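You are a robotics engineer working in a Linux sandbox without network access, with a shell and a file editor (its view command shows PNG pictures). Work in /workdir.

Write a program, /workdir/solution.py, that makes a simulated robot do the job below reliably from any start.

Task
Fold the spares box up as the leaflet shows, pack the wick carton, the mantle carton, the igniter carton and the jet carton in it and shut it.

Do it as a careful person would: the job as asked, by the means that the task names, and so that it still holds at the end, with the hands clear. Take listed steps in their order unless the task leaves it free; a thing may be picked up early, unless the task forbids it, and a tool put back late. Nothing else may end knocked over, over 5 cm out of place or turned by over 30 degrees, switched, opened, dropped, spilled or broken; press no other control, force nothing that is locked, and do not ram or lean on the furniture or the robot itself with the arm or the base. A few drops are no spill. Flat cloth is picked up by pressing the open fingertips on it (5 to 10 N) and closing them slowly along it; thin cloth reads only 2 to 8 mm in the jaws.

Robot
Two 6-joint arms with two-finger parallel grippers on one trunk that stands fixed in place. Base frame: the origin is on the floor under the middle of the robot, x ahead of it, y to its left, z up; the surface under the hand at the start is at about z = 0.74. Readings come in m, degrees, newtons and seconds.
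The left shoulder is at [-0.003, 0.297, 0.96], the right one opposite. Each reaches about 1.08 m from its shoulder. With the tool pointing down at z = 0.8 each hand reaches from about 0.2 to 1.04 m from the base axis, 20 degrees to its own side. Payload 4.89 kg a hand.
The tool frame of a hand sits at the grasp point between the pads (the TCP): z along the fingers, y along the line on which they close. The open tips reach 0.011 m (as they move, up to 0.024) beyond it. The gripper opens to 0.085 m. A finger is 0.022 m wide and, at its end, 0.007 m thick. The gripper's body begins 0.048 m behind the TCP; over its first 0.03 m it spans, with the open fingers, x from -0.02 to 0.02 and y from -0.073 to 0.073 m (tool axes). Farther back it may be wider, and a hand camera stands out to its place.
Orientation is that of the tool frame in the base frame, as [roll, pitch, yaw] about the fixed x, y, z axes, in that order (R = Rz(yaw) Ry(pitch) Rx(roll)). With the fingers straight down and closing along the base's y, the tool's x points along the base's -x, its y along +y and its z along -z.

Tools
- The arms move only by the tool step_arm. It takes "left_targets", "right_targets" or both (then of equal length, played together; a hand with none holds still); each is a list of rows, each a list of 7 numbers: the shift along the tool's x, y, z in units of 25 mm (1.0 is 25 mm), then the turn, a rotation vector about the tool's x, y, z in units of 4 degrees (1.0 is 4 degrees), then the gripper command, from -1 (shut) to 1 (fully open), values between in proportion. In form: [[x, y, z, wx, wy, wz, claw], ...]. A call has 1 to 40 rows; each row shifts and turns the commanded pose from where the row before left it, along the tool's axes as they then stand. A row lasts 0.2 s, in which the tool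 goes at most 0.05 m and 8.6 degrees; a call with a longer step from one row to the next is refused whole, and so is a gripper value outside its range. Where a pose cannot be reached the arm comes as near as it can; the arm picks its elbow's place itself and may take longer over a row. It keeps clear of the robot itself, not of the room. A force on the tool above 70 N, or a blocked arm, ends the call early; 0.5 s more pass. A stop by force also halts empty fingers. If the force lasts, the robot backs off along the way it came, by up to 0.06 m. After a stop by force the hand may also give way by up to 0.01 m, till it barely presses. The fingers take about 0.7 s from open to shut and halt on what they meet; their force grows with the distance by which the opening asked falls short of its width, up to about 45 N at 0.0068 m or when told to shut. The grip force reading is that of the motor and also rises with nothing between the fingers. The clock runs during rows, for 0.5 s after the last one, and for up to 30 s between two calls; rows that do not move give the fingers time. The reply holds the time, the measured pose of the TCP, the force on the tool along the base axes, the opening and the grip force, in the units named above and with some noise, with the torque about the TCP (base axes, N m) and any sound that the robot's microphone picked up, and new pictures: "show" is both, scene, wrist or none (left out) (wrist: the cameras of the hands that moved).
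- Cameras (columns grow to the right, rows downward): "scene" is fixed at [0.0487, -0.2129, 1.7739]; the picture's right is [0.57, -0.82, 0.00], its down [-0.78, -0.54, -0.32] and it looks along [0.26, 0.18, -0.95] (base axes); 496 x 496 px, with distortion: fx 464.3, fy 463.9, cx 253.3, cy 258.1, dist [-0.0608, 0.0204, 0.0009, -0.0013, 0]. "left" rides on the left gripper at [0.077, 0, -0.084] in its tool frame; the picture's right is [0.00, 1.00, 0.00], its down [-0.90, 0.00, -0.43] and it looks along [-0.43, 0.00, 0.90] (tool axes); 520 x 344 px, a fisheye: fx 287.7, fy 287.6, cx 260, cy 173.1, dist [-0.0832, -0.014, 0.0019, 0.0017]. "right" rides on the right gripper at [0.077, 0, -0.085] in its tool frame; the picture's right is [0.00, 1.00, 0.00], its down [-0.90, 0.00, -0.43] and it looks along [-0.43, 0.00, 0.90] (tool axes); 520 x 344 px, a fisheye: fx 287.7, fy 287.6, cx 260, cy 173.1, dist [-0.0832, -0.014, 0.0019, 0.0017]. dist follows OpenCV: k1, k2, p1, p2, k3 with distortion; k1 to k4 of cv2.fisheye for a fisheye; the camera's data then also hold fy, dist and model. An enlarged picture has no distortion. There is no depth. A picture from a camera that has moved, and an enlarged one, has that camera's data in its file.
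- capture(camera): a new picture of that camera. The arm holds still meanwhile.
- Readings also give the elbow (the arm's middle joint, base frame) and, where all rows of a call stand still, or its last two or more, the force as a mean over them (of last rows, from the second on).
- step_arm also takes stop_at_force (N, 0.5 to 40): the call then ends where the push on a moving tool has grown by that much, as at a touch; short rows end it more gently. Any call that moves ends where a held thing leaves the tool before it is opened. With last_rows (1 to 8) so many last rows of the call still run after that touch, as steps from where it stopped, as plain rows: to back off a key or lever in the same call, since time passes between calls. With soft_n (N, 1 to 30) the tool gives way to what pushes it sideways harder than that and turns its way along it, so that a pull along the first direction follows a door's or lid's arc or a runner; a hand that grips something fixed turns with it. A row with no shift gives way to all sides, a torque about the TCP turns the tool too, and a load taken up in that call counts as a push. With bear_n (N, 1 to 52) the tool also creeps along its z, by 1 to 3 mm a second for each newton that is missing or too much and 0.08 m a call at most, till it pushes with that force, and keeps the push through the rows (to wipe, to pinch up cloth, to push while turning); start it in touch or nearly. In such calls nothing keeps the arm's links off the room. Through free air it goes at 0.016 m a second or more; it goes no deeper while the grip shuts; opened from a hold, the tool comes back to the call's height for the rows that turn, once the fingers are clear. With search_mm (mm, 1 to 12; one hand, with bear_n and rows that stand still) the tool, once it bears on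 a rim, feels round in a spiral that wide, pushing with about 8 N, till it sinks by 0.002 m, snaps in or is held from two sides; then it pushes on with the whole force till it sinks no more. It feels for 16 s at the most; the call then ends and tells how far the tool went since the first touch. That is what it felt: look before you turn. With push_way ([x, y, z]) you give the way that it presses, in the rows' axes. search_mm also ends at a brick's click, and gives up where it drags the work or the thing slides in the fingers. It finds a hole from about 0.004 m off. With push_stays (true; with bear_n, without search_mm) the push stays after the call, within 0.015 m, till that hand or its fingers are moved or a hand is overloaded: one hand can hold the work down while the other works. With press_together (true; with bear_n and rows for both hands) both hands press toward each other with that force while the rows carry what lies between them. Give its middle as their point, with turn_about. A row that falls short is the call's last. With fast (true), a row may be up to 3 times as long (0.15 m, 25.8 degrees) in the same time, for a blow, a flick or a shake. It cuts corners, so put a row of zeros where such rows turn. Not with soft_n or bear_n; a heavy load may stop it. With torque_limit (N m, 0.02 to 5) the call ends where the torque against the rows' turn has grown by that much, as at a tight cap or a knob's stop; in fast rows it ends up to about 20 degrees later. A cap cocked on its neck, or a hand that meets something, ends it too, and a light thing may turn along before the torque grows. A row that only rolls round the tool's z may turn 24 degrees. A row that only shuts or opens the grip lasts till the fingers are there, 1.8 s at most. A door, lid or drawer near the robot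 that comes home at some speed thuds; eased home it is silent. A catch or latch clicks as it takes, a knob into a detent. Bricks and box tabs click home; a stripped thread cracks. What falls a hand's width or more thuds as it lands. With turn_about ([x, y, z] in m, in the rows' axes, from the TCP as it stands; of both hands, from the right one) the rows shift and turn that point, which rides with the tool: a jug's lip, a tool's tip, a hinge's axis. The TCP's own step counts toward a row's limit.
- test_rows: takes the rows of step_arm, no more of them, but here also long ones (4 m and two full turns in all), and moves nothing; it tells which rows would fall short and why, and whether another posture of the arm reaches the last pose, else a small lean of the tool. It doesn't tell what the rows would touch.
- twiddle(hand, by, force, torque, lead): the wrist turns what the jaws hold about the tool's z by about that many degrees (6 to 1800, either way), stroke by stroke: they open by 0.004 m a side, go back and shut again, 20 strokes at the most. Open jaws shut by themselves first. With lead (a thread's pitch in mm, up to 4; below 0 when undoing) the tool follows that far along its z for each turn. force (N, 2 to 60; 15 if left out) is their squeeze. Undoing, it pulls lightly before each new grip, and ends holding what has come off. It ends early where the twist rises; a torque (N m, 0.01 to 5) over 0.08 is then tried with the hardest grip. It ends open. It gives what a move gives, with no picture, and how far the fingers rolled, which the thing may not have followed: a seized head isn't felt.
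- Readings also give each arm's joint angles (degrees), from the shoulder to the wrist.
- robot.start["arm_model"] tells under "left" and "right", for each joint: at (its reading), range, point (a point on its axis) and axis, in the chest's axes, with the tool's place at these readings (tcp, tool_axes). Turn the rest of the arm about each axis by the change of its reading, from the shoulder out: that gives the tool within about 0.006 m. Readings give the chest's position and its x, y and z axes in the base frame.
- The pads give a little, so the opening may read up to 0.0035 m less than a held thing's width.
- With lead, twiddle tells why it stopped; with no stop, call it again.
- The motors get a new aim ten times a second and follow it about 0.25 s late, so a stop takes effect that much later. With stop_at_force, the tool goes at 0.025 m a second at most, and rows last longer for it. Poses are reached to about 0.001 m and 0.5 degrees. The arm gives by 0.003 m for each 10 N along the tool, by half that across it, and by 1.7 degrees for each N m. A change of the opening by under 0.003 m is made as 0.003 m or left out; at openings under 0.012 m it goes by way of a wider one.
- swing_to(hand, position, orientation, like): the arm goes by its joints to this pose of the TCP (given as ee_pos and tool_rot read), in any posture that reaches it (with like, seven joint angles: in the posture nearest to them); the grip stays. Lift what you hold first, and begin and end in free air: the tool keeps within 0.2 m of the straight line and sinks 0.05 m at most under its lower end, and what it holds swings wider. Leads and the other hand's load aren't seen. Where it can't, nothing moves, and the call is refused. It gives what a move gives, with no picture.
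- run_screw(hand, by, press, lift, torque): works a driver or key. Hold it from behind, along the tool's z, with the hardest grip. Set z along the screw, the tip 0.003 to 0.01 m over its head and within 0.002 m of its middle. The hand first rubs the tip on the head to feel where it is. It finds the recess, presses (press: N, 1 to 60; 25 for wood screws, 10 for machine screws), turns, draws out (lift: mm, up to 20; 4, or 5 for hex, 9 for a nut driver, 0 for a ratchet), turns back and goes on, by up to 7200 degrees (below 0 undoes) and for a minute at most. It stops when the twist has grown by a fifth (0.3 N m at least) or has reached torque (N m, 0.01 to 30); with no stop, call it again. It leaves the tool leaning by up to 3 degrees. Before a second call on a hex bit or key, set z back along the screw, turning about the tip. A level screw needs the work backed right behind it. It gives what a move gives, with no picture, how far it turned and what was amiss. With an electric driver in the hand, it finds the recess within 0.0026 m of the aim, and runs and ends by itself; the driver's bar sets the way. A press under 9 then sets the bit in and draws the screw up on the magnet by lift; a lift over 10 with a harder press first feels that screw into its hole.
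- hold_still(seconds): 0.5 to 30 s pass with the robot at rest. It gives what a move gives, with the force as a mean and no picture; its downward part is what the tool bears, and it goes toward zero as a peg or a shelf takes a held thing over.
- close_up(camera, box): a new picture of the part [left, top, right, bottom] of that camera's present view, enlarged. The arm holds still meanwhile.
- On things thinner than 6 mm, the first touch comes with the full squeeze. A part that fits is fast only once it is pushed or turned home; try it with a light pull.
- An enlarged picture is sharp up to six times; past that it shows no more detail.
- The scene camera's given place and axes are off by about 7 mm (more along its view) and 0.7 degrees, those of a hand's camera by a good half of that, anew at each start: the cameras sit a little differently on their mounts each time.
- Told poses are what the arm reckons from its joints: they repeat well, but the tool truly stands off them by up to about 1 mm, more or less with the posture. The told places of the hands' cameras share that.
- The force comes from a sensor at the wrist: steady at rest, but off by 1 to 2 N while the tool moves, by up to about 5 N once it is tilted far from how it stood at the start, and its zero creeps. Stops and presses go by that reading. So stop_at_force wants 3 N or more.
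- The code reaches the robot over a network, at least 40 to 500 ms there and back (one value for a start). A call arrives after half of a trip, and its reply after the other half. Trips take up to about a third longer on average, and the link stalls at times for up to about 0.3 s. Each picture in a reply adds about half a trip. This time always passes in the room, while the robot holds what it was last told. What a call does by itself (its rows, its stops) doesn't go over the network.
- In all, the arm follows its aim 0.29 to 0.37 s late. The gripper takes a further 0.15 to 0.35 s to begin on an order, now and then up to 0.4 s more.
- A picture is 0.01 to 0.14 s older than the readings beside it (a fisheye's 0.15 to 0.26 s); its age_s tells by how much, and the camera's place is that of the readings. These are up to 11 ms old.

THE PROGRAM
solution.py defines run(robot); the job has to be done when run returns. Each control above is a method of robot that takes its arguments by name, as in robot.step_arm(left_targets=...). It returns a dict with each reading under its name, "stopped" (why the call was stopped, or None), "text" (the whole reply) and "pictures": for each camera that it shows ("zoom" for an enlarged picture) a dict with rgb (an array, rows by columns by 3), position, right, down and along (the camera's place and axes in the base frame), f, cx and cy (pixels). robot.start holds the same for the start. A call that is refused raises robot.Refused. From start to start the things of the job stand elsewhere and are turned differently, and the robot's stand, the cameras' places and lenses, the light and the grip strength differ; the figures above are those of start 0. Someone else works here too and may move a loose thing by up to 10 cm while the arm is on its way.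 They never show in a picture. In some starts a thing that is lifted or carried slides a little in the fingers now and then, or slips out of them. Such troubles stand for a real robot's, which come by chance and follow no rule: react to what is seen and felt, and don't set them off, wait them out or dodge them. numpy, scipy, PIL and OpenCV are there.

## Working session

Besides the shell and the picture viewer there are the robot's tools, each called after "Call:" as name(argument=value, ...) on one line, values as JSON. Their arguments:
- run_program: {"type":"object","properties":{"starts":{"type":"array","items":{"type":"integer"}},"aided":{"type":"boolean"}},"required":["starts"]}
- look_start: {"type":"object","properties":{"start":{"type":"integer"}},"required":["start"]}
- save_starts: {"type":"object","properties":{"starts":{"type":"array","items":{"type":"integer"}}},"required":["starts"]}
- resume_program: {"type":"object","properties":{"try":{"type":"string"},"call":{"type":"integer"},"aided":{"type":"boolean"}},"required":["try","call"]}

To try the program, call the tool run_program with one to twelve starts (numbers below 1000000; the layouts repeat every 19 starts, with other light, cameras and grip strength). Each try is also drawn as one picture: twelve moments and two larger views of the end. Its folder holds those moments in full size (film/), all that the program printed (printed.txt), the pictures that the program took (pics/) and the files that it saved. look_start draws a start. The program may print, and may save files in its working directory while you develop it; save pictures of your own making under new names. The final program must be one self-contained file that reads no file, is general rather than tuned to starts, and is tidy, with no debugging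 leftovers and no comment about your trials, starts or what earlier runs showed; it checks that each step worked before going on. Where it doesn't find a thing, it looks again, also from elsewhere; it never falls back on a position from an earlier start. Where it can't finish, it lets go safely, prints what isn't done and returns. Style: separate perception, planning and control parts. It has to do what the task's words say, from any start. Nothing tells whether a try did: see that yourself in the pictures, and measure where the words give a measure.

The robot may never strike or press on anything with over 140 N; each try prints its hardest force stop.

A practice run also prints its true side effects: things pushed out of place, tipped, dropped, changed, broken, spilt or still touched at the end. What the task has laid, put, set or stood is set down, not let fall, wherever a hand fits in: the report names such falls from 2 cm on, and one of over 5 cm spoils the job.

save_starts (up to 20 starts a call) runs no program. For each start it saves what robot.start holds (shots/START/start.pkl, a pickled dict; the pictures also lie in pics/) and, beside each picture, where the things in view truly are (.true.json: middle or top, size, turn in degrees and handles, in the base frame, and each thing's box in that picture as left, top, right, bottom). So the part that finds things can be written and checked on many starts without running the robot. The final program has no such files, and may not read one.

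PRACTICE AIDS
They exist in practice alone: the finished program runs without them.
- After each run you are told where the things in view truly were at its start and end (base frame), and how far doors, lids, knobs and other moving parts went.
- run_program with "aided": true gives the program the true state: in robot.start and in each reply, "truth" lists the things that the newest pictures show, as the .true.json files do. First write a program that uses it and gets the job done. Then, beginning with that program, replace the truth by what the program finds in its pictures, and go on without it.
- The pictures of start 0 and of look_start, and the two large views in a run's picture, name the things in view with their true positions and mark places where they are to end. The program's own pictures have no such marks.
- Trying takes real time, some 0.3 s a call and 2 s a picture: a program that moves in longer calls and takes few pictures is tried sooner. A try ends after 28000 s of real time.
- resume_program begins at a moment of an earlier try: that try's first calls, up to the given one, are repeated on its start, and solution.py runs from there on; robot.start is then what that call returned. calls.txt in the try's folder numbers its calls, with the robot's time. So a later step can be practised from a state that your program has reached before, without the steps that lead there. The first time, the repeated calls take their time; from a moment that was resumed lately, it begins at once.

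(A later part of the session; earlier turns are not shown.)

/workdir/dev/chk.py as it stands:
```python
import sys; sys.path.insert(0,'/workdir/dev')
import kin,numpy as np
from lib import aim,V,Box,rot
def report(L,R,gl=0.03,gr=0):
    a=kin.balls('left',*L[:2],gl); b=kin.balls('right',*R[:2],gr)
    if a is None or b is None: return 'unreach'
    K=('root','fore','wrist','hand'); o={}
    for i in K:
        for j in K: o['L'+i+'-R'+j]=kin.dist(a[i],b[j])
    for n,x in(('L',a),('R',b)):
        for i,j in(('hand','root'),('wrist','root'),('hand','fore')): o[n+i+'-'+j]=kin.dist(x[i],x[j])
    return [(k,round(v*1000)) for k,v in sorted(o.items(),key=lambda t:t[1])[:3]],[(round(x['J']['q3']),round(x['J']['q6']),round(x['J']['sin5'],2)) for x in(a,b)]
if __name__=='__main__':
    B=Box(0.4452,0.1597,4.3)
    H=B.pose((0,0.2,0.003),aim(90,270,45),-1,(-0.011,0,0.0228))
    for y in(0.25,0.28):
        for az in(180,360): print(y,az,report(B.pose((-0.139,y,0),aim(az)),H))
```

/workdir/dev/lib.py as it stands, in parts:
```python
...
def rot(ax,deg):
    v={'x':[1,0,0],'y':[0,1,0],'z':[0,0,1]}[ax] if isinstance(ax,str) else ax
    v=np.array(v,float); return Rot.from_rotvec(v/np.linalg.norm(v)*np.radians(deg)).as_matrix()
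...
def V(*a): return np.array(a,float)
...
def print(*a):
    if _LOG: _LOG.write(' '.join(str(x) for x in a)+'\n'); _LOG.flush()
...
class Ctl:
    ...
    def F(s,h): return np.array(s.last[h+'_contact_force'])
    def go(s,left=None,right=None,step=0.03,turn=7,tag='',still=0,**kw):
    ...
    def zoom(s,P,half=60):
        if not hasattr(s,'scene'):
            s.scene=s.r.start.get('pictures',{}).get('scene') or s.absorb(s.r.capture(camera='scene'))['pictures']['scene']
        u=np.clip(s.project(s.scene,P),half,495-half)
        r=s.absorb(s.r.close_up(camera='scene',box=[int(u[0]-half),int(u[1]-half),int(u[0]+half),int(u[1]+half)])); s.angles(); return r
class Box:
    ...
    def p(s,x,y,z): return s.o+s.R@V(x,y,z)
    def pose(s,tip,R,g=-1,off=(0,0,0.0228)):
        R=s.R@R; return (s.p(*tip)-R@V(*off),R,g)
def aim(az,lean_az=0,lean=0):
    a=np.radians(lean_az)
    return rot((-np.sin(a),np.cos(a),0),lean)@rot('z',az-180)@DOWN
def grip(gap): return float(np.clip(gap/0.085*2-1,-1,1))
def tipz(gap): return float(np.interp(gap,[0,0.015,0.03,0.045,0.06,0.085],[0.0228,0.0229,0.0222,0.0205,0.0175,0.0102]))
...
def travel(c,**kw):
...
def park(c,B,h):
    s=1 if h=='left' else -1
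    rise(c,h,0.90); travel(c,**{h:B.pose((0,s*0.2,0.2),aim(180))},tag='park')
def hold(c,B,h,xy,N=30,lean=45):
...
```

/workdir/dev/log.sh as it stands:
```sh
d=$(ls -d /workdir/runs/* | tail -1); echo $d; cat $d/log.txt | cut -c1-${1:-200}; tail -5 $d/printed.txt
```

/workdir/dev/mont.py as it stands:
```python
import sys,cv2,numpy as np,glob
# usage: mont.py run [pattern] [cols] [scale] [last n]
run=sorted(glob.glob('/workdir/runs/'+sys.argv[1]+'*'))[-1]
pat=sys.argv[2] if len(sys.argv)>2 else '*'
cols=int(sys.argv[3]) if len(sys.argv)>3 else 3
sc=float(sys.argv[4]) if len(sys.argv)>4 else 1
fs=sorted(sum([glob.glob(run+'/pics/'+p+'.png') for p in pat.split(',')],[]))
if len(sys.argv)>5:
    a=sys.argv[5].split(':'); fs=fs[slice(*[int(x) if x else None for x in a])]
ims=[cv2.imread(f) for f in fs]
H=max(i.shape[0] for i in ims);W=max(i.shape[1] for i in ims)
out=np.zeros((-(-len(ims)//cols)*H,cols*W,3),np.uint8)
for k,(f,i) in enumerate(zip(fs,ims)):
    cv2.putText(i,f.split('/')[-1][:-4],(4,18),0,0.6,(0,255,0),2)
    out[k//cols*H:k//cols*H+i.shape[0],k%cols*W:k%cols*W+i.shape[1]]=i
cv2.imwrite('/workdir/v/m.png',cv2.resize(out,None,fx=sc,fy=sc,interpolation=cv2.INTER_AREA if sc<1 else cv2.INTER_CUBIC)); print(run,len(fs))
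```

```bash
cd /workdir && ls v | head -50; ls runs/001*/pics runs/002*/pics | head -40; cat runs/030_start1/calls.txt | tail -5; cat runs/030_start1/printed.txt | head -30
```

```text
a.png
b.png
m.png
m0.png
m1.png
m2.png
s0.png
runs/002_start1/pics:
000_left.json
000_left.png
000_right.json
000_right.png
000_scene.json
000_scene.png
270 627.9 s step_arm
271 628.2 s close_up
272 632.8 s step_arm
273 637.2 s step_arm
274 637.5 s close_upls: cannot access 'runs/001*/pics': No such file or directory
```

```bash
cd /workdir && ls runs; for d in runs/00[3-6]*; do echo $d; ls $d/pics | grep png | head -30 | tr '\n' ' '; echo; done
```

```text
002_start1
003_start1
004_start1
005_start1
006_start1
007_start1
008_start1
009_start1
010_start1
011_start1
012_start1
013_start1
014_start1
015_start1
016_start1
017_start1
018_start1
019_start1
020_start1
021_start1
022_start1
023_start1
024_start1
025_start1
026_start1
027_start1
028_start1
029_start1
030_start1
runs/003_start1
000_left.png 000_right.png 000_scene.png 001_zoom.png 002_zoom.png 003_zoom.png 004_zoom.png 005_zoom.png 006_zoom.png 007_zoom.png 
runs/004_start1
000_left.png 000_right.png 000_scene.png 001_scene.png 014_left.png 014_scene.png 015_zoom.png 
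runs/005_start1
016_left.png 016_scene.png 027_zoom.png 031_zoom.png 036_zoom.png 039_zoom.png 041_zoom.png 044_zoom.png 047_zoom.png 049_zoom.png 052_zoom.png 054_zoom.png 057_zoom.png 
runs/006_start1
017_left.png 017_scene.png 039_right.png 040_zoom.png 044_zoom.png 048_zoom.png 
```

View /workdir/start0/pics/000_scene.png

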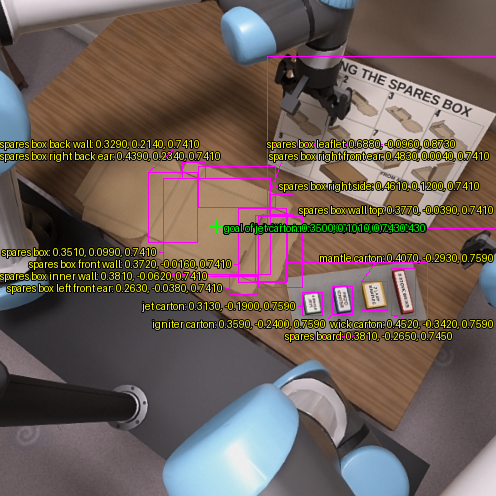

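```bash
cd /workdir && python3 dev/mont.py 003 '*zoom' 3 0.9 0:6
```

```text
/workdir/runs/003_start1 6
```

View /workdir/v/m.png

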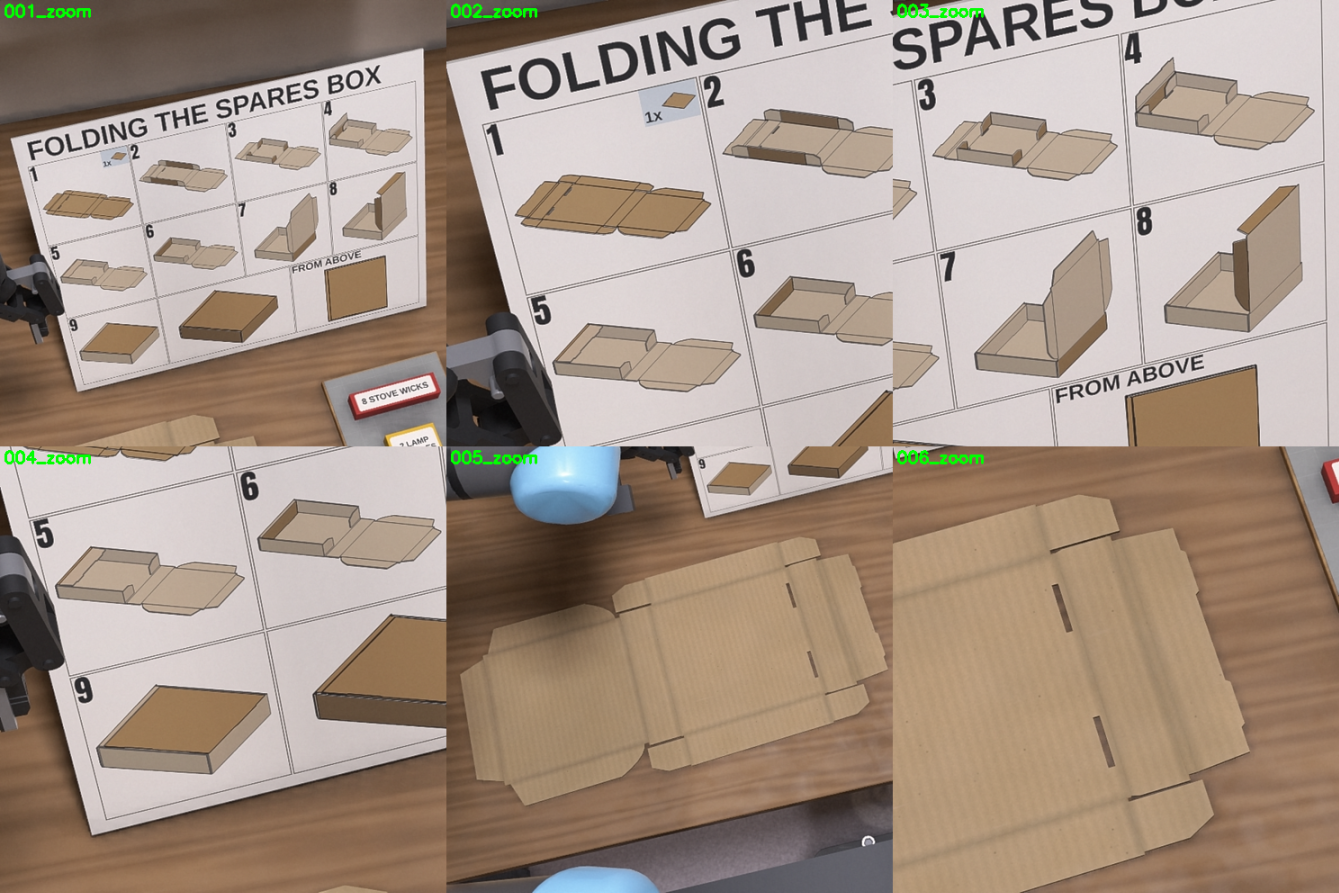

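```bash
cd /workdir && cat > solution.py <<'E'
import sys; sys.path.insert(0,'/workdir/dev')
from lib import *
def run(robot):
    c=Ctl(robot); B=Box(0.4872,0.1516,-2.9)
    Z=lambda:c.zoom(B.p(0,0.05,0.05),80)
    H=V(0,0.0965,0.0015)
    # rock down: R presses bottom along the arc, L on lid rises
    RL=aim(270,90,30); RR=aim(90,270,10); off=(-0.011,0,0.0228)
    PL=lambda a,d=0:B.pose(H+rot('x',a)@V(0,0.13,0.0015+d),RL,-1,off)
    PR=lambda a,d=0:B.pose(H+rot('x',-a)@V(0,-0.14,0.0015+d),RR,-1,off)
    travel(c,left=B.pose((0,0.3,0.2),aim(180))); travel(c,left=PL(0,0.1)); c.go(left=PL(0,0.001),still=2)
    travel(c,right=B.pose((0,-0.1,0.25),aim(180))); travel(c,right=B.pose((0,-0.02,0.2),RR,-1,off))
    c.go(right=[PR(42),PR(28)],step=0.005,still=2); Z()
    c.go(left=[PL(a) for a in np.linspace(0,30,15)],right=[PR(a) for a in np.linspace(28,0,15)],still=2,tag='rock'); Z()
    c.go(left=[PL(a) for a in np.linspace(32,50,6)],still=2); Z()
    c.go(left=(c.cmd['left'][0]+V(0,0.03,0.15),None,None),right=(c.cmd['right'][0]+V(0,0,0.15),None,None),tag='up'); Z()
    travel(c,left=B.pose((0,0.36,0.28),aim(180))); travel(c,left=B.pose((0,0.36,0.28),aim(90),grip(0.04))); Z()
    T=c.truth['spares box']; B=Box(T['centre'][0],T['centre'][1],T['yaw'])
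    RP=aim(90,270,50)
    travel(c,right=B.pose((-0.0915,-0.02,0.1),RP,grip(0.03))); c.go(right=B.pose((-0.0915,-0.02,0.018),RP,grip(0.03)),still=2,step=0.015)
    c.go(right=(None,None,-1),still=5,tag='pinch'); Z()
    R=aim(90); g=grip(0.04); off=(-0.011,0,tipz(0.04))
    def P1(a,d=0): return B.pose(H+rot('x',a)@V(0,0.2248,-0.0015)+V(0,d,-0.015),R,g,off)
    def P2(l,d=0): return B.pose(H+V(0,0,0.0406)+rot('x',90+l)@V(0,0.169,-0.0015-d),R,g,off)
    c.go(left=[P1(30,0.02)],still=2); 
    for a0,a1 in((30,50),(50,70),(70,90)): c.go(left=[P1(a) for a in np.linspace(a0,a1,6)],step=0.01,still=2,tag=f'bw{a1}'); Z()
    for a0,a1 in((0,15),(15,30),(30,45),(45,55)): c.go(left=[P2(a) for a in np.linspace(a0,a1,6)],step=0.01,still=2,tag=f'lid{a1}'); Z()
    c.go(right=(None,None,grip(0.02)),still=4); p,R0=c.cmd['right']; c.go(right=(p-R0[:,2]*0.13,None,None),still=2); Z()
    for a0,a1 in((55,65),(65,75),(75,80),(80,85),(85,90),(90,93)): c.go(left=[P2(a) for a in np.linspace(a0,a1,4)],step=0.005,still=2,tag=f'lid{a1}'); Z()
    c.r.hold_still(seconds=5); c.n+=1
    c.go(left=[P2(a) for a in np.linspace(90,60,8)],step=0.005,still=2,tag='release'); Z()
E
echo ok
```

```text
ok
```

Call:
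resume_program(try="030_start1", call=274, aided=true)

```text
start 1: the program crashed; ended at 744 s after 48 calls; force stops 1, the hardest at 72 N; side effects: spares box lid is still touched; picture: runs/031_start1/film.png
truly, at the start (base frame, m): spares box middle [0.446, 0.158, 0.741], turned 5.0 degrees; wick carton middle [0.553, -0.18, 0.759], turned -86.0 degrees; spares box inside top [0.446, 0.16, 0.743], turned 5.0 degrees; mantle carton middle [0.486, -0.184, 0.759], turned -86.0 degrees; igniter carton middle [0.414, -0.189, 0.759], turned -86.0 degrees; jet carton middle [0.346, -0.194, 0.759], turned -86.0 degrees; spares box right back ear middle [0.548, 0.283, 0.741], turned to 0.0 degrees (shut 90.0, open 0.0); spares box right side middle [0.558, 0.167, 0.741], turned to 0.0 degrees (shut 90.0, open 0.0); spares box back wall middle [0.437, 0.275, 0.741], turned to -0.0 degrees (shut 90.0, open 0.0); spares box right lid wing middle [0.53, 0.397, 0.741], turned to 0.0 degrees (shut 90.0, open 0.0); spares box right front ear middle [0.567, 0.049, 0.741], turned to 0.0 degrees (shut 90.0, open 0.0); spares box lid middle [0.428, 0.386, 0.741], turned to 0.0 degrees (shut 90.0, open 0.0); spares box front wall middle [0.455, 0.041, 0.741], turned to -0.0 degrees (shut 90.0, open 0.0); spares box wall top middle [0.457, 0.018, 0.741], turned to 0.0 degrees (shut 90.0, open 0.0); spares box left back ear middle [0.326, 0.265, 0.741], turned to 0.0 degrees (shut 90.0, open 0.0); spares box left side middle [0.335, 0.149, 0.741], turned to 0.0 degrees (shut 90.0, open 0.0)
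truly, at the end (base frame, m): spares box middle [0.487, 0.145, 0.741], turned -3.0 degrees; wick carton middle [0.553, -0.18, 0.759], turned -86.0 degrees; mantle carton middle [0.486, -0.184, 0.759], turned -86.0 degrees; igniter carton middle [0.414, -0.189, 0.759], turned -86.0 degrees; jet carton middle [0.346, -0.194, 0.759], turned -86.0 degrees; spares box lid flap middle [0.483, 0.059, 0.797], turned to 92.8 degrees (shut 90.0, open 0.0); spares box wall top middle [0.483, 0.052, 0.782], turned to 95.1 degrees (shut 90.0, open 0.0); spares box lid middle [0.488, 0.151, 0.797], turned to 79.9 degrees (shut 90.0, open 0.0); spares box inner wall middle [0.483, 0.055, 0.762], turned to 84.8 degrees (shut 90.0, open 0.0); spares box front wall middle [0.482, 0.048, 0.762], turned to 89.3 degrees (shut 90.0, open 0.0); spares box right lid wing middle [0.575, 0.141, 0.783], turned to 87.3 degrees (shut 90.0, open 0.0); spares box left lid wing middle [0.4, 0.15, 0.783], turned to 88.9 degrees (shut 90.0, open 0.0); spares box right side middle [0.579, 0.14, 0.762], turned to 89.9 degrees (shut 90.0, open 0.0); spares box left side middle [0.396, 0.15, 0.762], turned to 89.7 degrees (shut 90.0, open 0.0); spares box back wall middle [0.492, 0.241, 0.762], turned to 90.4 degrees (shut 90.0, open 0.0); spares box right back ear middle [0.56, 0.235, 0.762], turned to 89.7 degrees (shut 90.0, open 0.0)
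truly, parts that move: spares box right back ear turns from 90 (shut) to 0 (open) degrees: 0 at the start, 0 to 89.7 on the way, 89.7 at the end; spares box right side turns from 90 (shut) to 0 (open) degrees: 0 at the start, 0 to 89.9 on the way, 89.9 at the end; spares box back wall turns from 90 (shut) to 0 (open) degrees: -0 at the start, -0.1 to 90.7 on the way, 90.4 at the end; spares box right lid wing turns from 90 (shut) to 0 (open) degrees: 0 at the start, 0 to 87.3 on the way, 87.3 at the end; spares box right front ear turns from 90 (shut) to 0 (open) degrees: 0 at the start, 0 to 0 on the way, 0 at the end; spares box lid turns from 90 (shut) to 0 (open) degrees: 0 at the start, -1.9 to 79.9 on the way, 79.9 at the end; spares box front wall turns from 90 (shut) to 0 (open) degrees: -0 at the start, -0 to 90.6 on the way, 89.3 at the end; spares box wall top turns from 90 (shut) to 0 (open) degrees: 0 at the start, 0 to 95.2 on the way, 95.1 at the end
Traceback (most recent call last):
  File "solution.py", line 29, in run
    for a0,a1 in((55,65),(65,75),(75,80),(80,85),(85,90),(90,93)): c.go(left=[P2(a) for a in np.linspace(a0,a1,4)],step=0.005,still=2,tag=f'lid{a1}'); Z()
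                                                                   ~~~~^^^^^^^^^^^^^^^^^^^^^^^^^^^^^^^^^^^^^^^^^^^^^^^^^^^^^^^^^^^^^^^^^^^^^^^^^^^^^^
  File "/workdir/dev/lib.py", line 78, in go
    if r['stopped'] and 'stop_at_force' not in kw: raise RuntimeError(r['stopped'])
                                                   ^^^^^^^^^^^^^^^^^^^^^^^^^^^^^^^^
RuntimeError: stopped in row 6 (left hand): the force on the tool passed its limit at 72 N (the readings are from after the stop); the commanded pose is now the measured one
```

```bash
cd /workdir && bash dev/log.sh 200
```

```text
/workdir/runs/031_start1
[] #1 l: e=(-0.9,-0.9,0.3) a=0.3 F=(0.5,-0.3,0.1) g=0   
[] #2 l: e=(0.2,0.2,-0.8) a=0.4 F=(0.4,-1.7,1.2) g=0   
[] #3 l: e=(-0.2,0.7,0.3) a=0.2 F=(0.0,-1.8,0.8) g=0   
[] #4 r: e=(0.1,0.2,-0.3) a=0.2 F=(-0.4,-0.3,0.6) g=0   
[] #5 r: e=(0.3,0.1,-0.1) a=0.3 F=(-0.7,0.0,0.0) g=0   
[] #6 r: e=(-0.3,0.9,-0.3) a=0.4 F=(-0.4,0.2,0.0) g=0   
     RS=90 LS=90 FW=89 WT=92 IW=87 BW=30 LID=-2 FL=94 LW=89 RW=87 [([0.487, 0.163, 0.787], -3.0, 28)]
[rock] #9 l: e=(0.2,0.1,0.2) a=0.2 F=(0.2,-1.7,-0.1) g=0 r: e=(0.4,0.7,-0.1) a=0.5 F=(-0.1,0.7,3.0) g=0   
     RS=90 LS=90 FW=89 WT=92 IW=87 BW=29 LID=-2 FL=94 LW=89 RW=87 [([0.487, 0.151, 0.741], -3.0, 0)]
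[] #11 l: e=(-0.3,0.2,0.5) a=0.3 F=(0.2,-1.6,0.2) g=0   
     RS=90 LS=90 FW=89 WT=92 IW=87 BW=29 LID=-2 FL=94 LW=89 RW=87 [([0.487, 0.151, 0.741], -3.0, 0)]
[up] #13 l: e=(0.2,-0.1,0.3) a=0.3 F=(-0.1,-1.8,0.1) g=0 r: e=(-0.1,0.1,-0.5) a=0.4 F=(-0.3,-0.6,-0.6) g=0   
     RS=90 LS=90 RB=84 LB=84 FW=89 WT=92 IW=87 LID=-2 FL=94 LW=89 [([0.487, 0.151, 0.741], -3.0, 0)]
[] #15 l: e=(0.6,-0.1,0.6) a=0.4 F=(0.3,-0.7,0.1) g=0   
[] #16 l: e=(0.7,-0.2,0.4) a=0.2 F=(0.2,-0.4,-0.2) g=40   
     RS=90 LS=90 RB=84 LB=84 FW=89 WT=92 IW=87 BW=29 LID=-2 FL=94 [([0.487, 0.151, 0.741], -3.0, 0)]
[] #18 r: e=(-0.4,-0.1,-0.9) a=0.3 F=(0.8,1.4,-1.2) g=30   
[] #19 r: e=(0.6,-0.2,-0.1) a=0.3 F=(0.4,1.1,-1.5) g=30   
[pinch] #20 r: e=(0.6,-0.2,-0.1) a=0.2 F=(0.3,1.1,-1.4) g=3   
     RS=90 LS=90 RB=84 LB=84 FW=89 WT=92 IW=87 BW=29 FL=94 LW=89 [([0.488, 0.151, 0.742], -3.0, 0)]
[] #22 l: e=(0.1,0.7,-0.5) a=0.3 F=(0.3,-0.1,0.2) g=40   
[bw50] #23 l: e=(0.2,0.7,-0.5) a=0.3 F=(0.1,-0.2,-0.3) g=40   
     LS=90 LB=86 FW=89 WT=92 IW=87 BW=49 FL=94 LW=89 RW=87 [([0.488, 0.151, 0.742], -3.0, 0)]
[bw70] #25 l: e=(0.2,0.5,-1.0) a=0.3 F=(0.4,0.1,-0.3) g=40   
     LS=90 LB=88 FW=89 WT=92 IW=87 BW=67 LID=3 FL=94 LW=89 RW=87 [([0.488, 0.151, 0.742], -3.0, 0)]
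[bw90] #27 l: e=(0.3,0.3,-1.8) a=0.3 F=(0.3,0.3,-0.2) g=40   
     LS=90 LB=89 FW=89 WT=92 IW=87 BW=85 LID=6 FL=94 LW=89 RW=87 [([0.488, 0.151, 0.742], -3.0, 0)]
[lid15] #29 l: e=(0.6,0.3,-1.4) a=0.3 F=(0.2,0.8,0.3) g=40   
     LS=90 LB=90 FW=89 WT=92 IW=87 BW=91 LID=14 FL=94 LW=89 RW=87 [([0.488, 0.151, 0.742], -3.0, 0)]
[lid30] #31 l: e=(0.1,0.3,-1.7) a=0.3 F=(0.9,0.5,0.1) g=40   
     LS=90 LB=90 FW=89 WT=92 IW=87 BW=91 LID=30 FL=94 LW=89 RW=87 [([0.488, 0.151, 0.742], -3.0, 0)]
[lid45] #33 l: e=(0.4,0.5,-1.4) a=0.3 F=(1.1,0.2,0.3) g=40   
     LS=90 LB=90 FW=89 WT=92 IW=87 BW=91 LID=45 FL=94 LW=89 RW=87 [([0.488, 0.151, 0.742], -3.0, 0)]
[lid55] #35 l: e=(0.4,0.7,-1.9) a=0.3 F=(0.1,0.0,0.4) g=40   
     LS=90 LB=90 FW=89 WT=92 IW=87 BW=91 LID=56 FL=92 LW=89 RW=87 [([0.488, 0.151, 0.742], -3.0, 0)]
[] #37 r: e=(0.5,-0.4,-0.6) a=0.3 F=(0.0,1.3,-1.9) g=20   
[] #38 r: e=(0.0,-0.4,0.2) a=0.2 F=(-0.1,1.4,-2.0) g=20   
     RS=90 LS=90 FW=89 WT=92 IW=87 BW=91 LID=55 FL=92 LW=89 RW=87 [([0.488, 0.149, 0.741], -3.0, 0)]
[lid65] #40 l: e=(0.6,1.6,-1.3) a=0.3 F=(0.0,-0.2,0.8) g=40   
     RS=90 LS=90 FW=89 WT=92 IW=87 BW=91 LID=64 FL=92 LW=89 RW=87 [([0.487, 0.148, 0.741], -3.0, 0)]
[lid75] #42 l: e=(1.0,1.3,-1.3) a=0.3 F=(0.2,-0.3,1.2) g=40   
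     RS=90 LS=90 FW=89 WT=92 IW=87 BW=91 LID=75 FL=92 LW=89 RW=87 [([0.487, 0.147, 0.741], -3.0, 0)]
[lid80] #44 l: e=(1.3,1.6,-0.5) a=0.2 F=(-1.2,1.1,4.0) g=40   
     RS=90 LS=90 FW=89 WT=92 IW=87 BW=91 LID=80 FL=92 LW=89 RW=87 [([0.487, 0.146, 0.741], -3.0, 0)]
[lid85] #46 l: e=(2.5,3.0,12.4) a=0.3 F=(-4.2,10.8,35.3) g=43   
     RS=90 LS=90 FW=89 WT=95 IW=85 BW=91 LID=80 FL=92 LW=89 RW=87 [([0.487, 0.146, 0.741], -3.0, 0)]
[lid90] #48 l: e=(4.3,3.6,28.3) a=1.0 F=(-0.1,1.4,9.9) g=37  stopped in row 6 (left hand): the force on the tool passed its limit at 72  ['stops so far: 1, the hardest at 72 N']
                                                                   ~~~~^^^^^^^^^^^^^^^^^^^^^^^^^^^^^^^^^^^^^^^^^^^^^^^^^^^^^^^^^^^^^^^^^^^^^^^^^^^^^^
  File "/workdir/dev/lib.py", line 78, in go
    if r['stopped'] and 'stop_at_force' not in kw: raise RuntimeError(r['stopped'])
                                                   ^^^^^^^^^^^^^^^^^^^^^^^^^^^^^^^^
RuntimeError: stopped in row 6 (left hand): the force on the tool passed its limit at 72 N (the readings are from after the stop); the commanded pose is now the measured one
```

```bash
cd /workdir
cat > solution.py <<'E'
import sys; sys.path.insert(0,'/workdir/dev')
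from lib import *
def run(robot):
    c=Ctl(robot); B=Box(0.4872,0.1516,-2.9)
    Z=lambda:c.zoom(B.p(0,0.05,0.05),80)
    H=V(0,0.0965,0.0015)
    travel(c,right=B.pose((0,-0.1,0.25),aim(180))); travel(c,right=B.pose((0,0.05,0.25),aim(90,270,35)))
    hold(c,B,'right',(0,0.2),N=25,lean=38); Z()
    R=aim(90); g=grip(0.04); off=(-0.011,0,tipz(0.04)); u=V(0,1,0); o=V(0,0.3198,0.0015)
    def P(th,r=0.024):
        t=np.radians(th); return B.pose(o+u*(r*np.cos(t)+0.0015*np.sin(t))+V(0,0,r*np.sin(t)-0.0015*np.cos(t)),R,g,off)
    travel(c,left=P(60,0.1)); c.go(left=P(60))
    c.go(left=[P(a) for a in np.linspace(80,186,10)],tag='over',still=3,step=0.006)
    c.r.hold_still(seconds=8); c.n+=1; c.zoom(B.p(*o),75)
    c.go(left=[P(a) for a in np.linspace(180,75,6)]+[P(75,0.07)],tag='back'); c.zoom(B.p(*o),75)
    park(c,B,'left'); c.go(right=(c.cmd['right'][0]+V(0,-0.06,0.2),None,None),tag='up'); Z()
    RL=aim(270,90,30); RR=aim(90,270,10); off=(-0.011,0,0.0228)
    PL=lambda a,d=0:B.pose(H+rot('x',a)@V(0,0.13,0.0015+d),RL,-1,off)
    PR=lambda a,d=0:B.pose(H+rot('x',-a)@V(0,-0.14,0.0015+d),RR,-1,off)
    travel(c,right=B.pose((0,-0.02,0.2),RR,-1,off))
    travel(c,left=PL(0,0.1)); c.go(left=PL(0,0.001),still=2)
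    c.go(right=[PR(42),PR(28)],step=0.005,still=2); Z()
    c.go(left=[PL(a) for a in np.linspace(0,30,15)],right=[PR(a) for a in np.linspace(28,0,15)],still=2,tag='rock')
    c.go(left=[PL(a) for a in np.linspace(32,50,6)],still=2)
    c.go(left=(c.cmd['left'][0]+V(0,0.03,0.15),None,None),right=(c.cmd['right'][0]+V(0,0,0.15),None,None),tag='up')
    travel(c,left=B.pose((0,0.36,0.28),aim(180))); travel(c,left=B.pose((0,0.36,0.28),aim(90),grip(0.04))); Z()
    T=c.truth['spares box']; B=Box(T['centre'][0],T['centre'][1],T['yaw'])
    RP=aim(90,270,50)
    travel(c,right=B.pose((-0.0915,-0.02,0.1),RP,grip(0.03))); c.go(right=B.pose((-0.0915,-0.02,0.018),RP,grip(0.03)),still=2,step=0.015)
    c.go(right=(None,None,-1),still=5,tag='pinch')
    R=aim(90); g=grip(0.04); off=(-0.011,0,tipz(0.04))
    def P1(a,d=0): return B.pose(H+rot('x',a)@V(0,0.2248,-0.0015)+V(0,d,-0.015),R,g,off)
    def P2(l,d=0): return B.pose(H+V(0,0,0.0406)+rot('x',90+l)@V(0,0.169,-0.0015-d),R,g,off)
    c.go(left=[P1(25,0.02)],still=2); 
    c.go(left=[P1(a) for a in np.linspace(25,90,16)]+[P2(a) for a in np.linspace(0,45,12)],step=0.01,still=2,tag='lid45'); Z()
    c.go(right=(None,None,grip(0.02)),still=4); p,R0=c.cmd['right']; c.go(right=(p-R0[:,2]*0.13,None,None),still=2); Z()
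    for a0,a1 in((45,75),(75,80),(80,84),(84,87),(87,90),(90,93),(93,95)):
        c.go(left=[P2(a) for a in np.linspace(a0,a1,4)],step=0.005,still=2,tag=f'lid{a1}'); Z()
        if c.F('left')[2]>10: break
    c.r.hold_still(seconds=5); c.n+=1
    c.go(left=[P2(a) for a in np.linspace(a1,55,8)],step=0.005,still=2,tag='release'); Z()
E
echo ok
```

```text
ok
```

Call:
resume_program(try="030_start1", call=274, aided=true)

```text
start 1: the program crashed; ended at 690 s after 20 calls; force stops 0; side effects: spares box lid is still touched; picture: runs/032_start1/film.png
truly, at the start (base frame, m): spares box middle [0.446, 0.158, 0.741], turned 5.0 degrees; wick carton middle [0.553, -0.18, 0.759], turned -86.0 degrees; spares box inside top [0.446, 0.16, 0.743], turned 5.0 degrees; mantle carton middle [0.486, -0.184, 0.759], turned -86.0 degrees; igniter carton middle [0.414, -0.189, 0.759], turned -86.0 degrees; jet carton middle [0.346, -0.194, 0.759], turned -86.0 degrees; spares box right back ear middle [0.548, 0.283, 0.741], turned to 0.0 degrees (shut 90.0, open 0.0); spares box right side middle [0.558, 0.167, 0.741], turned to 0.0 degrees (shut 90.0, open 0.0); spares box back wall middle [0.437, 0.275, 0.741], turned to -0.0 degrees (shut 90.0, open 0.0); spares box right lid wing middle [0.53, 0.397, 0.741], turned to 0.0 degrees (shut 90.0, open 0.0); spares box right front ear middle [0.567, 0.049, 0.741], turned to 0.0 degrees (shut 90.0, open 0.0); spares box lid middle [0.428, 0.386, 0.741], turned to 0.0 degrees (shut 90.0, open 0.0); spares box front wall middle [0.455, 0.041, 0.741], turned to -0.0 degrees (shut 90.0, open 0.0); spares box wall top middle [0.457, 0.018, 0.741], turned to 0.0 degrees (shut 90.0, open 0.0); spares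 box left back ear middle [0.326, 0.265, 0.741], turned to 0.0 degrees (shut 90.0, open 0.0); spares box left side middle [0.335, 0.149, 0.741], turned to 0.0 degrees (shut 90.0, open 0.0)
truly, at the end (base frame, m): spares box middle [0.487, 0.165, 0.777], turned -3.0 degrees; wick carton middle [0.553, -0.18, 0.759], turned -86.0 degrees; spares box inside top [0.487, 0.167, 0.778], turned -3.0 degrees; igniter carton middle [0.414, -0.189, 0.759], turned -86.0 degrees; spares box lid middle [0.499, 0.386, 0.741], turned to -0.0 degrees (shut 90.0, open 0.0); spares box back wall middle [0.493, 0.275, 0.741], turned to 21.6 degrees (shut 90.0, open 0.0); spares box right lid wing middle [0.586, 0.385, 0.757], turned to 87.0 degrees (shut 90.0, open 0.0); spares box left lid wing middle [0.411, 0.394, 0.757], turned to 88.9 degrees (shut 90.0, open 0.0); spares box right back ear middle [0.561, 0.257, 0.761], turned to 84.0 degrees (shut 90.0, open 0.0); spares box left back ear middle [0.424, 0.264, 0.761], turned to 83.9 degrees (shut 90.0, open 0.0); spares box lid flap middle [0.503, 0.474, 0.757], turned to 103.4 degrees (shut 90.0, open 0.0); spares box right side middle [0.579, 0.168, 0.796], turned to 89.9 degrees (shut 90.0, open 0.0); spares box left side middle [0.396, 0.177, 0.796], turned to 90.1 degrees (shut 90.0, open 0.0); spares box wall top middle [0.484, 0.093, 0.849], turned to 92.2 degrees (shut 90.0, open 0.0); spares box front wall middle [0.483, 0.082, 0.832], turned to 89.3 degrees (shut 90.0, open 0.0)
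truly, parts that move: spares box right back ear turns from 90 (shut) to 0 (open) degrees: 0 at the start, 0 to 84.9 on the way, 84 at the end; spares box right side turns from 90 (shut) to 0 (open) degrees: 0 at the start, 0 to 89.9 on the way, 89.9 at the end; spares box back wall turns from 90 (shut) to 0 (open) degrees: -0 at the start, -0 to 36.6 on the way, 21.6 at the end; spares box right lid wing turns from 90 (shut) to 0 (open) degrees: 0 at the start, 0 to 87 on the way, 87 at the end; spares box right front ear turns from 90 (shut) to 0 (open) degrees: 0 at the start, 0 to 0 on the way, 0 at the end; spares box lid turns from 90 (shut) to 0 (open) degrees: 0 at the start, -1.7 to 0 on the way, -0 at the end; spares box front wall turns from 90 (shut) to 0 (open) degrees: -0 at the start, -0 to 89.3 on the way, 89.3 at the end; spares box wall top turns from 90 (shut) to 0 (open) degrees: 0 at the start, 0 to 92.2 on the way, 92.2 at the end
Traceback (most recent call last):
  File "solution.py", line 16, in run
    park(c,B,'left'); c.go(right=(c.cmd['right'][0]+V(0,-0.06,0.2),None,None),tag='up'); Z()
                      ~~~~^^^^^^^^^^^^^^^^^^^^^^^^^^^^^^^^^^^^^^^^^^^^^^^^^^^^^^^^^^^^^
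  File "/workdir/dev/lib.py", line 51, in go
    if cl<0: raise RuntimeError(f'collision {tag} {i} {cl}')
             ^^^^^^^^^^^^^^^^^^^^^^^^^^^^^^^^^^^^^^^^^^^^^^^
RuntimeError: collision up 0 -0.033698205145135496
```

```bash
cd /workdir && bash dev/log.sh 200 | grep -v '^\[\]'
```

```text
/workdir/runs/032_start1
[hold above] #3 r: e=(0.1,0.1,-0.6) a=0.6 F=(0.4,0.8,-1.5) g=0   
[hold low] #4 r: e=(0.1,0.0,0.8) a=0.2 F=(-0.6,1.4,-1.3) g=0   
[hold] #5 r: e=(0.2,0.0,2.5) a=0.3 F=(-0.3,1.5,2.1) g=0   
[hold] #6 r: e=(0.2,-0.2,10.1) a=0.5 F=(-3.1,-0.8,14.8) g=0   
[hold] #7 r: e=(0.1,-0.2,16.0) a=0.9 F=(-4.9,-3.2,24.9) g=0   
[relax] #8 r: e=(1.7,1.3,16.0) a=1.2 F=(-2.3,-0.4,24.2) g=0   
     RS=90 LS=90 RB=84 LB=84 WT=92 BW=22 FL=94 LW=89 RW=87 [([0.487, 0.165, 0.778], -3.0, 22)]
[over] #13 l: e=(1.3,1.2,7.0) a=0.5 F=(-3.2,4.0,19.5) g=42 | rF=(-0.3,3.5,23.2)   
     RS=90 LS=90 RB=84 LB=84 WT=92 BW=22 FL=172 LW=89 RW=87 [([0.487, 0.165, 0.777], -3.0, 22)]
[back] #16 l: e=(-0.4,-23.9,-44.1) a=0.4 F=(0.3,-0.3,0.3) g=40  stopped in row 5 (left hand): the held thing left the tool; the commanded p 
[back+] #17 l: e=(-0.4,-0.0,0.1) a=0.4 F=(0.3,-0.6,0.1) g=40   
     RS=90 LS=90 RB=84 LB=84 WT=92 BW=22 FL=103 LW=89 RW=87 [([0.487, 0.165, 0.777], -3.0, 22)]
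[rise] #19 l: e=(-0.4,-0.0,0.1) a=0.4 F=(0.5,-0.5,-0.8) g=40   
[park] #20 l: e=(0.2,-0.4,0.1) a=0.3 F=(-0.2,-0.2,-0.2) g=0   
                      ~~~~^^^^^^^^^^^^^^^^^^^^^^^^^^^^^^^^^^^^^^^^^^^^^^^^^^^^^^^^^^^^^
  File "/workdir/dev/lib.py", line 51, in go
    if cl<0: raise RuntimeError(f'collision {tag} {i} {cl}')
             ^^^^^^^^^^^^^^^^^^^^^^^^^^^^^^^^^^^^^^^^^^^^^^^
RuntimeError: collision up 0 -0.033698205145135496
```

```bash
cd /workdir && tail -2 runs/032_start1/calls.txt && python3 - <<'E'
s=open('solution.py').read()
a=s.index("    travel(c,right=B.pose((0,-0.1,0.25)"); b=s.index("    RL=aim(270,90,30)")
s=s[:a]+"""    travel(c,left=B.pose((0,0.38,0.25),aim(180))); c.go(right=(c.cmd['right'][0]+V(0,-0.02,0.2),None,None),tag='up'); Z()
"""+s[b:]
open('solution.py','w').write(s)
E
```

```text
293 685.6 s step_arm
294 690.0 s step_arm
```

Call:
resume_program(try="032_start1", call=294, aided=true)

```text
start 1: the program ran to its end; ended at 797 s after 40 calls; force stops 0; side effects: spares box lid is still touched; picture: runs/033_start1/film.png
truly, at the start (base frame, m): spares box middle [0.446, 0.158, 0.741], turned 5.0 degrees; wick carton middle [0.553, -0.18, 0.759], turned -86.0 degrees; spares box inside top [0.446, 0.16, 0.743], turned 5.0 degrees; mantle carton middle [0.486, -0.184, 0.759], turned -86.0 degrees; igniter carton middle [0.414, -0.189, 0.759], turned -86.0 degrees; jet carton middle [0.346, -0.194, 0.759], turned -86.0 degrees; spares box right back ear middle [0.548, 0.283, 0.741], turned to 0.0 degrees (shut 90.0, open 0.0); spares box right side middle [0.558, 0.167, 0.741], turned to 0.0 degrees (shut 90.0, open 0.0); spares box back wall middle [0.437, 0.275, 0.741], turned to -0.0 degrees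 (shut 90.0, open 0.0); spares box right lid wing middle [0.53, 0.397, 0.741], turned to 0.0 degrees (shut 90.0, open 0.0); spares box right front ear middle [0.567, 0.049, 0.741], turned to 0.0 degrees (shut 90.0, open 0.0); spares box lid middle [0.428, 0.386, 0.741], turned to 0.0 degrees (shut 90.0, open 0.0); spares box front wall middle [0.455, 0.041, 0.741], turned to -0.0 degrees (shut 90.0, open 0.0); spares box wall top middle [0.457, 0.018, 0.741], turned to 0.0 degrees (shut 90.0, open 0.0); spares box left back ear middle [0.326, 0.265, 0.741], turned to 0.0 degrees (shut 90.0, open 0.0); spares box left side middle [0.335, 0.149, 0.741], turned to 0.0 degrees (shut 90.0, open 0.0)
truly, at the end (base frame, m): spares box middle [0.486, 0.151, 0.741], turned -3.0 degrees; wick carton middle [0.553, -0.18, 0.759], turned -86.0 degrees; spares box inside top [0.487, 0.153, 0.743], turned -3.0 degrees; mantle carton middle [0.486, -0.184, 0.759], turned -86.0 degrees; igniter carton middle [0.414, -0.189, 0.759], turned -86.0 degrees; jet carton middle [0.346, -0.194, 0.759], turned -86.0 degrees; spares box lid flap middle [0.484, 0.099, 0.869], turned to 103.2 degrees (shut 90.0, open 0.0); spares box lid middle [0.488, 0.18, 0.833], turned to 66.4 degrees (shut 90.0, open 0.0); spares box wall top middle [0.482, 0.058, 0.782], turned to 92.2 degrees (shut 90.0, open 0.0); spares box right lid wing middle [0.575, 0.164, 0.822], turned to 87.2 degrees (shut 90.0, open 0.0); spares box left lid wing middle [0.4, 0.173, 0.822], turned to 88.9 degrees (shut 90.0, open 0.0); spares box front wall middle [0.481, 0.055, 0.762], turned to 89.3 degrees (shut 90.0, open 0.0); spares box inner wall middle [0.482, 0.062, 0.762], turned to 86.8 degrees (shut 90.0, open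 0.0); spares box left side middle [0.395, 0.156, 0.762], turned to 90.0 degrees (shut 90.0, open 0.0); spares box right side middle [0.578, 0.147, 0.762], turned to 89.9 degrees (shut 90.0, open 0.0); spares box back wall middle [0.492, 0.252, 0.762], turned to 79.3 degrees (shut 90.0, open 0.0)
truly, parts that move: spares box right back ear turns from 90 (shut) to 0 (open) degrees: 0 at the start, 0 to 84.9 on the way, 84 at the end; spares box right side turns from 90 (shut) to 0 (open) degrees: 0 at the start, 0 to 89.9 on the way, 89.9 at the end; spares box back wall turns from 90 (shut) to 0 (open) degrees: -0 at the start, -0 to 90.6 on the way, 79.3 at the end; spares box right lid wing turns from 90 (shut) to 0 (open) degrees: 0 at the start, 0 to 87.3 on the way, 87.2 at the end; spares box right front ear turns from 90 (shut) to 0 (open) degrees: 0 at the start, 0 to 0 on the way, 0 at the end; spares box lid turns from 90 (shut) to 0 (open) degrees: 0 at the start, -1.7 to 91.7 on the way, 66.4 at the end; spares box front wall turns from 90 (shut) to 0 (open) degrees: -0 at the start, -0 to 89.3 on the way, 89.3 at the end; spares box wall top turns from 90 (shut) to 0 (open) degrees: 0 at the start, 0 to 92.2 on the way, 92.2 at the end
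```

```bash
cd /workdir && bash dev/log.sh 200 | grep -v '^\[\]'
```

```text
/workdir/runs/033_start1
[up] #2 r: e=(0.5,0.7,-1.9) a=0.1 F=(-0.3,1.9,-1.6) g=0   
     RS=90 LS=90 RB=84 LB=84 WT=92 BW=26 LID=-1 FL=103 LW=89 RW=87 [([0.487, 0.157, 0.741], -3.0, 0)]
     RS=90 LS=90 FW=89 WT=92 IW=87 BW=25 LID=-1 FL=103 LW=89 RW=87 [([0.487, 0.166, 0.781], -3.0, 24)]
[rock] #10 l: e=(-0.3,-0.6,0.2) a=0.2 F=(0.3,-1.5,0.1) g=0 r: e=(0.7,0.5,0.6) a=0.3 F=(-0.8,-0.1,0.1) g=0   
[up] #12 l: e=(-1.0,-1.1,0.3) a=0.2 F=(0.0,-2.1,0.3) g=0 r: e=(0.5,0.3,0.6) a=0.3 F=(-0.6,-0.2,-0.6) g=0   
     RS=90 LS=90 RB=84 LB=84 FW=89 WT=92 IW=87 BW=25 LID=-1 FL=103 [([0.487, 0.157, 0.741], -3.0, 0)]
[pinch] #18 r: e=(-0.4,0.3,-0.6) a=0.1 F=(0.3,1.6,-1.4) g=3   
[lid45] #21 l: e=(0.1,0.1,-1.3) a=0.3 F=(0.1,0.3,0.4) g=40   
     LS=90 LB=90 FW=89 WT=92 IW=87 BW=91 LID=45 FL=103 LW=89 RW=87 [([0.487, 0.156, 0.742], -3.0, 0)]
     RS=90 LS=90 FW=89 WT=92 IW=87 BW=91 LID=44 FL=103 LW=89 RW=87 [([0.487, 0.155, 0.741], -3.0, 0)]
[lid75] #26 l: e=(0.1,0.5,-1.3) a=0.2 F=(0.5,-0.5,0.8) g=40   
     RS=90 LS=90 FW=89 WT=92 IW=87 BW=91 LID=75 FL=103 LW=89 RW=87 [([0.487, 0.152, 0.741], -3.0, 0)]
[lid80] #28 l: e=(0.3,0.6,-1.0) a=0.2 F=(0.0,-0.3,0.9) g=40   
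     RS=90 LS=90 FW=89 WT=92 IW=87 BW=91 LID=80 FL=103 LW=89 RW=87 [([0.486, 0.152, 0.741], -3.0, 0)]
[lid84] #30 l: e=(-0.2,0.4,-0.8) a=0.2 F=(0.1,-0.4,0.9) g=40   
     RS=90 LS=90 FW=89 WT=92 IW=87 BW=90 LID=84 FL=103 LW=89 RW=87 [([0.486, 0.152, 0.741], -3.0, 0)]
[lid87] #32 l: e=(-0.2,0.1,-1.1) a=0.2 F=(0.2,-1.0,0.7) g=40   
     RS=90 LS=90 FW=89 WT=92 IW=87 BW=91 LID=87 FL=103 LW=89 RW=87 [([0.486, 0.152, 0.741], -3.0, 0)]
[lid90] #34 l: e=(0.0,0.6,-1.2) a=0.3 F=(0.0,-0.3,0.5) g=40   
     RS=90 LS=90 FW=89 WT=92 IW=87 BW=91 LID=90 FL=103 LW=89 RW=87 [([0.486, 0.152, 0.741], -3.0, 0)]
[lid93] #36 l: e=(0.3,0.1,3.5) a=0.5 F=(-2.1,0.6,11.5) g=41   
     RS=90 LS=90 FW=89 WT=92 IW=87 BW=91 LID=92 FL=103 LW=89 RW=87 [([0.486, 0.152, 0.741], -3.0, 0)]
[release] #39 l: e=(-0.1,0.3,-1.0) a=0.3 F=(0.0,-0.2,-0.5) g=40   
     RS=90 LS=90 FW=89 WT=92 IW=87 BW=79 LID=66 FL=103 LW=89 RW=87 [([0.486, 0.151, 0.741], -3.0, 0)]
```

```bash
cd /workdir
tail -3 runs/025_start1/log.txt; tail -2 runs/025_start1/calls.txt
cat > /tmp/t.py <<'E'
import sys; sys.path.insert(0,'/workdir/dev')
from chk import *
from lib import *
B=Box(0.48,0.11,-3)
for hz,lean,hy in((90,15,0.18),(180,15,0.18),(270,15,0.18)):
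  H=B.pose((0,hy,0.003),aim(hz,270,lean),-1)
  for s in(1,-1):
    for az in(180,360):
      print(hz,s,az,[report(B.pose((s*x,0.24,z),aim(az)),H,0.04) for x,z in((0.139,0),(0.093,0.025))])
  print(hz,'flap',[report(B.pose((0,y,z),aim(90)),H,0.04) for y,z in((0.37,0),(0.305,0.005))])
E
python3 /tmp/t.py | cut -c1-330
```

```text
     LF=90 RB=84 LB=84 FW=89 WT=92 IW=87 [([0.446, 0.16, 0.741], 4.0, 0)]
   box [0.4457 0.1597] 3.85 3
[] #50 r: e=(-0.7,-0.0,0.6) a=0.4 F=(-0.5,-0.5,0.4) g=0 | lF=(-0.5,-4.1,42.5)   
150 328.4 s close_up
151 331.8 s step_arm
```

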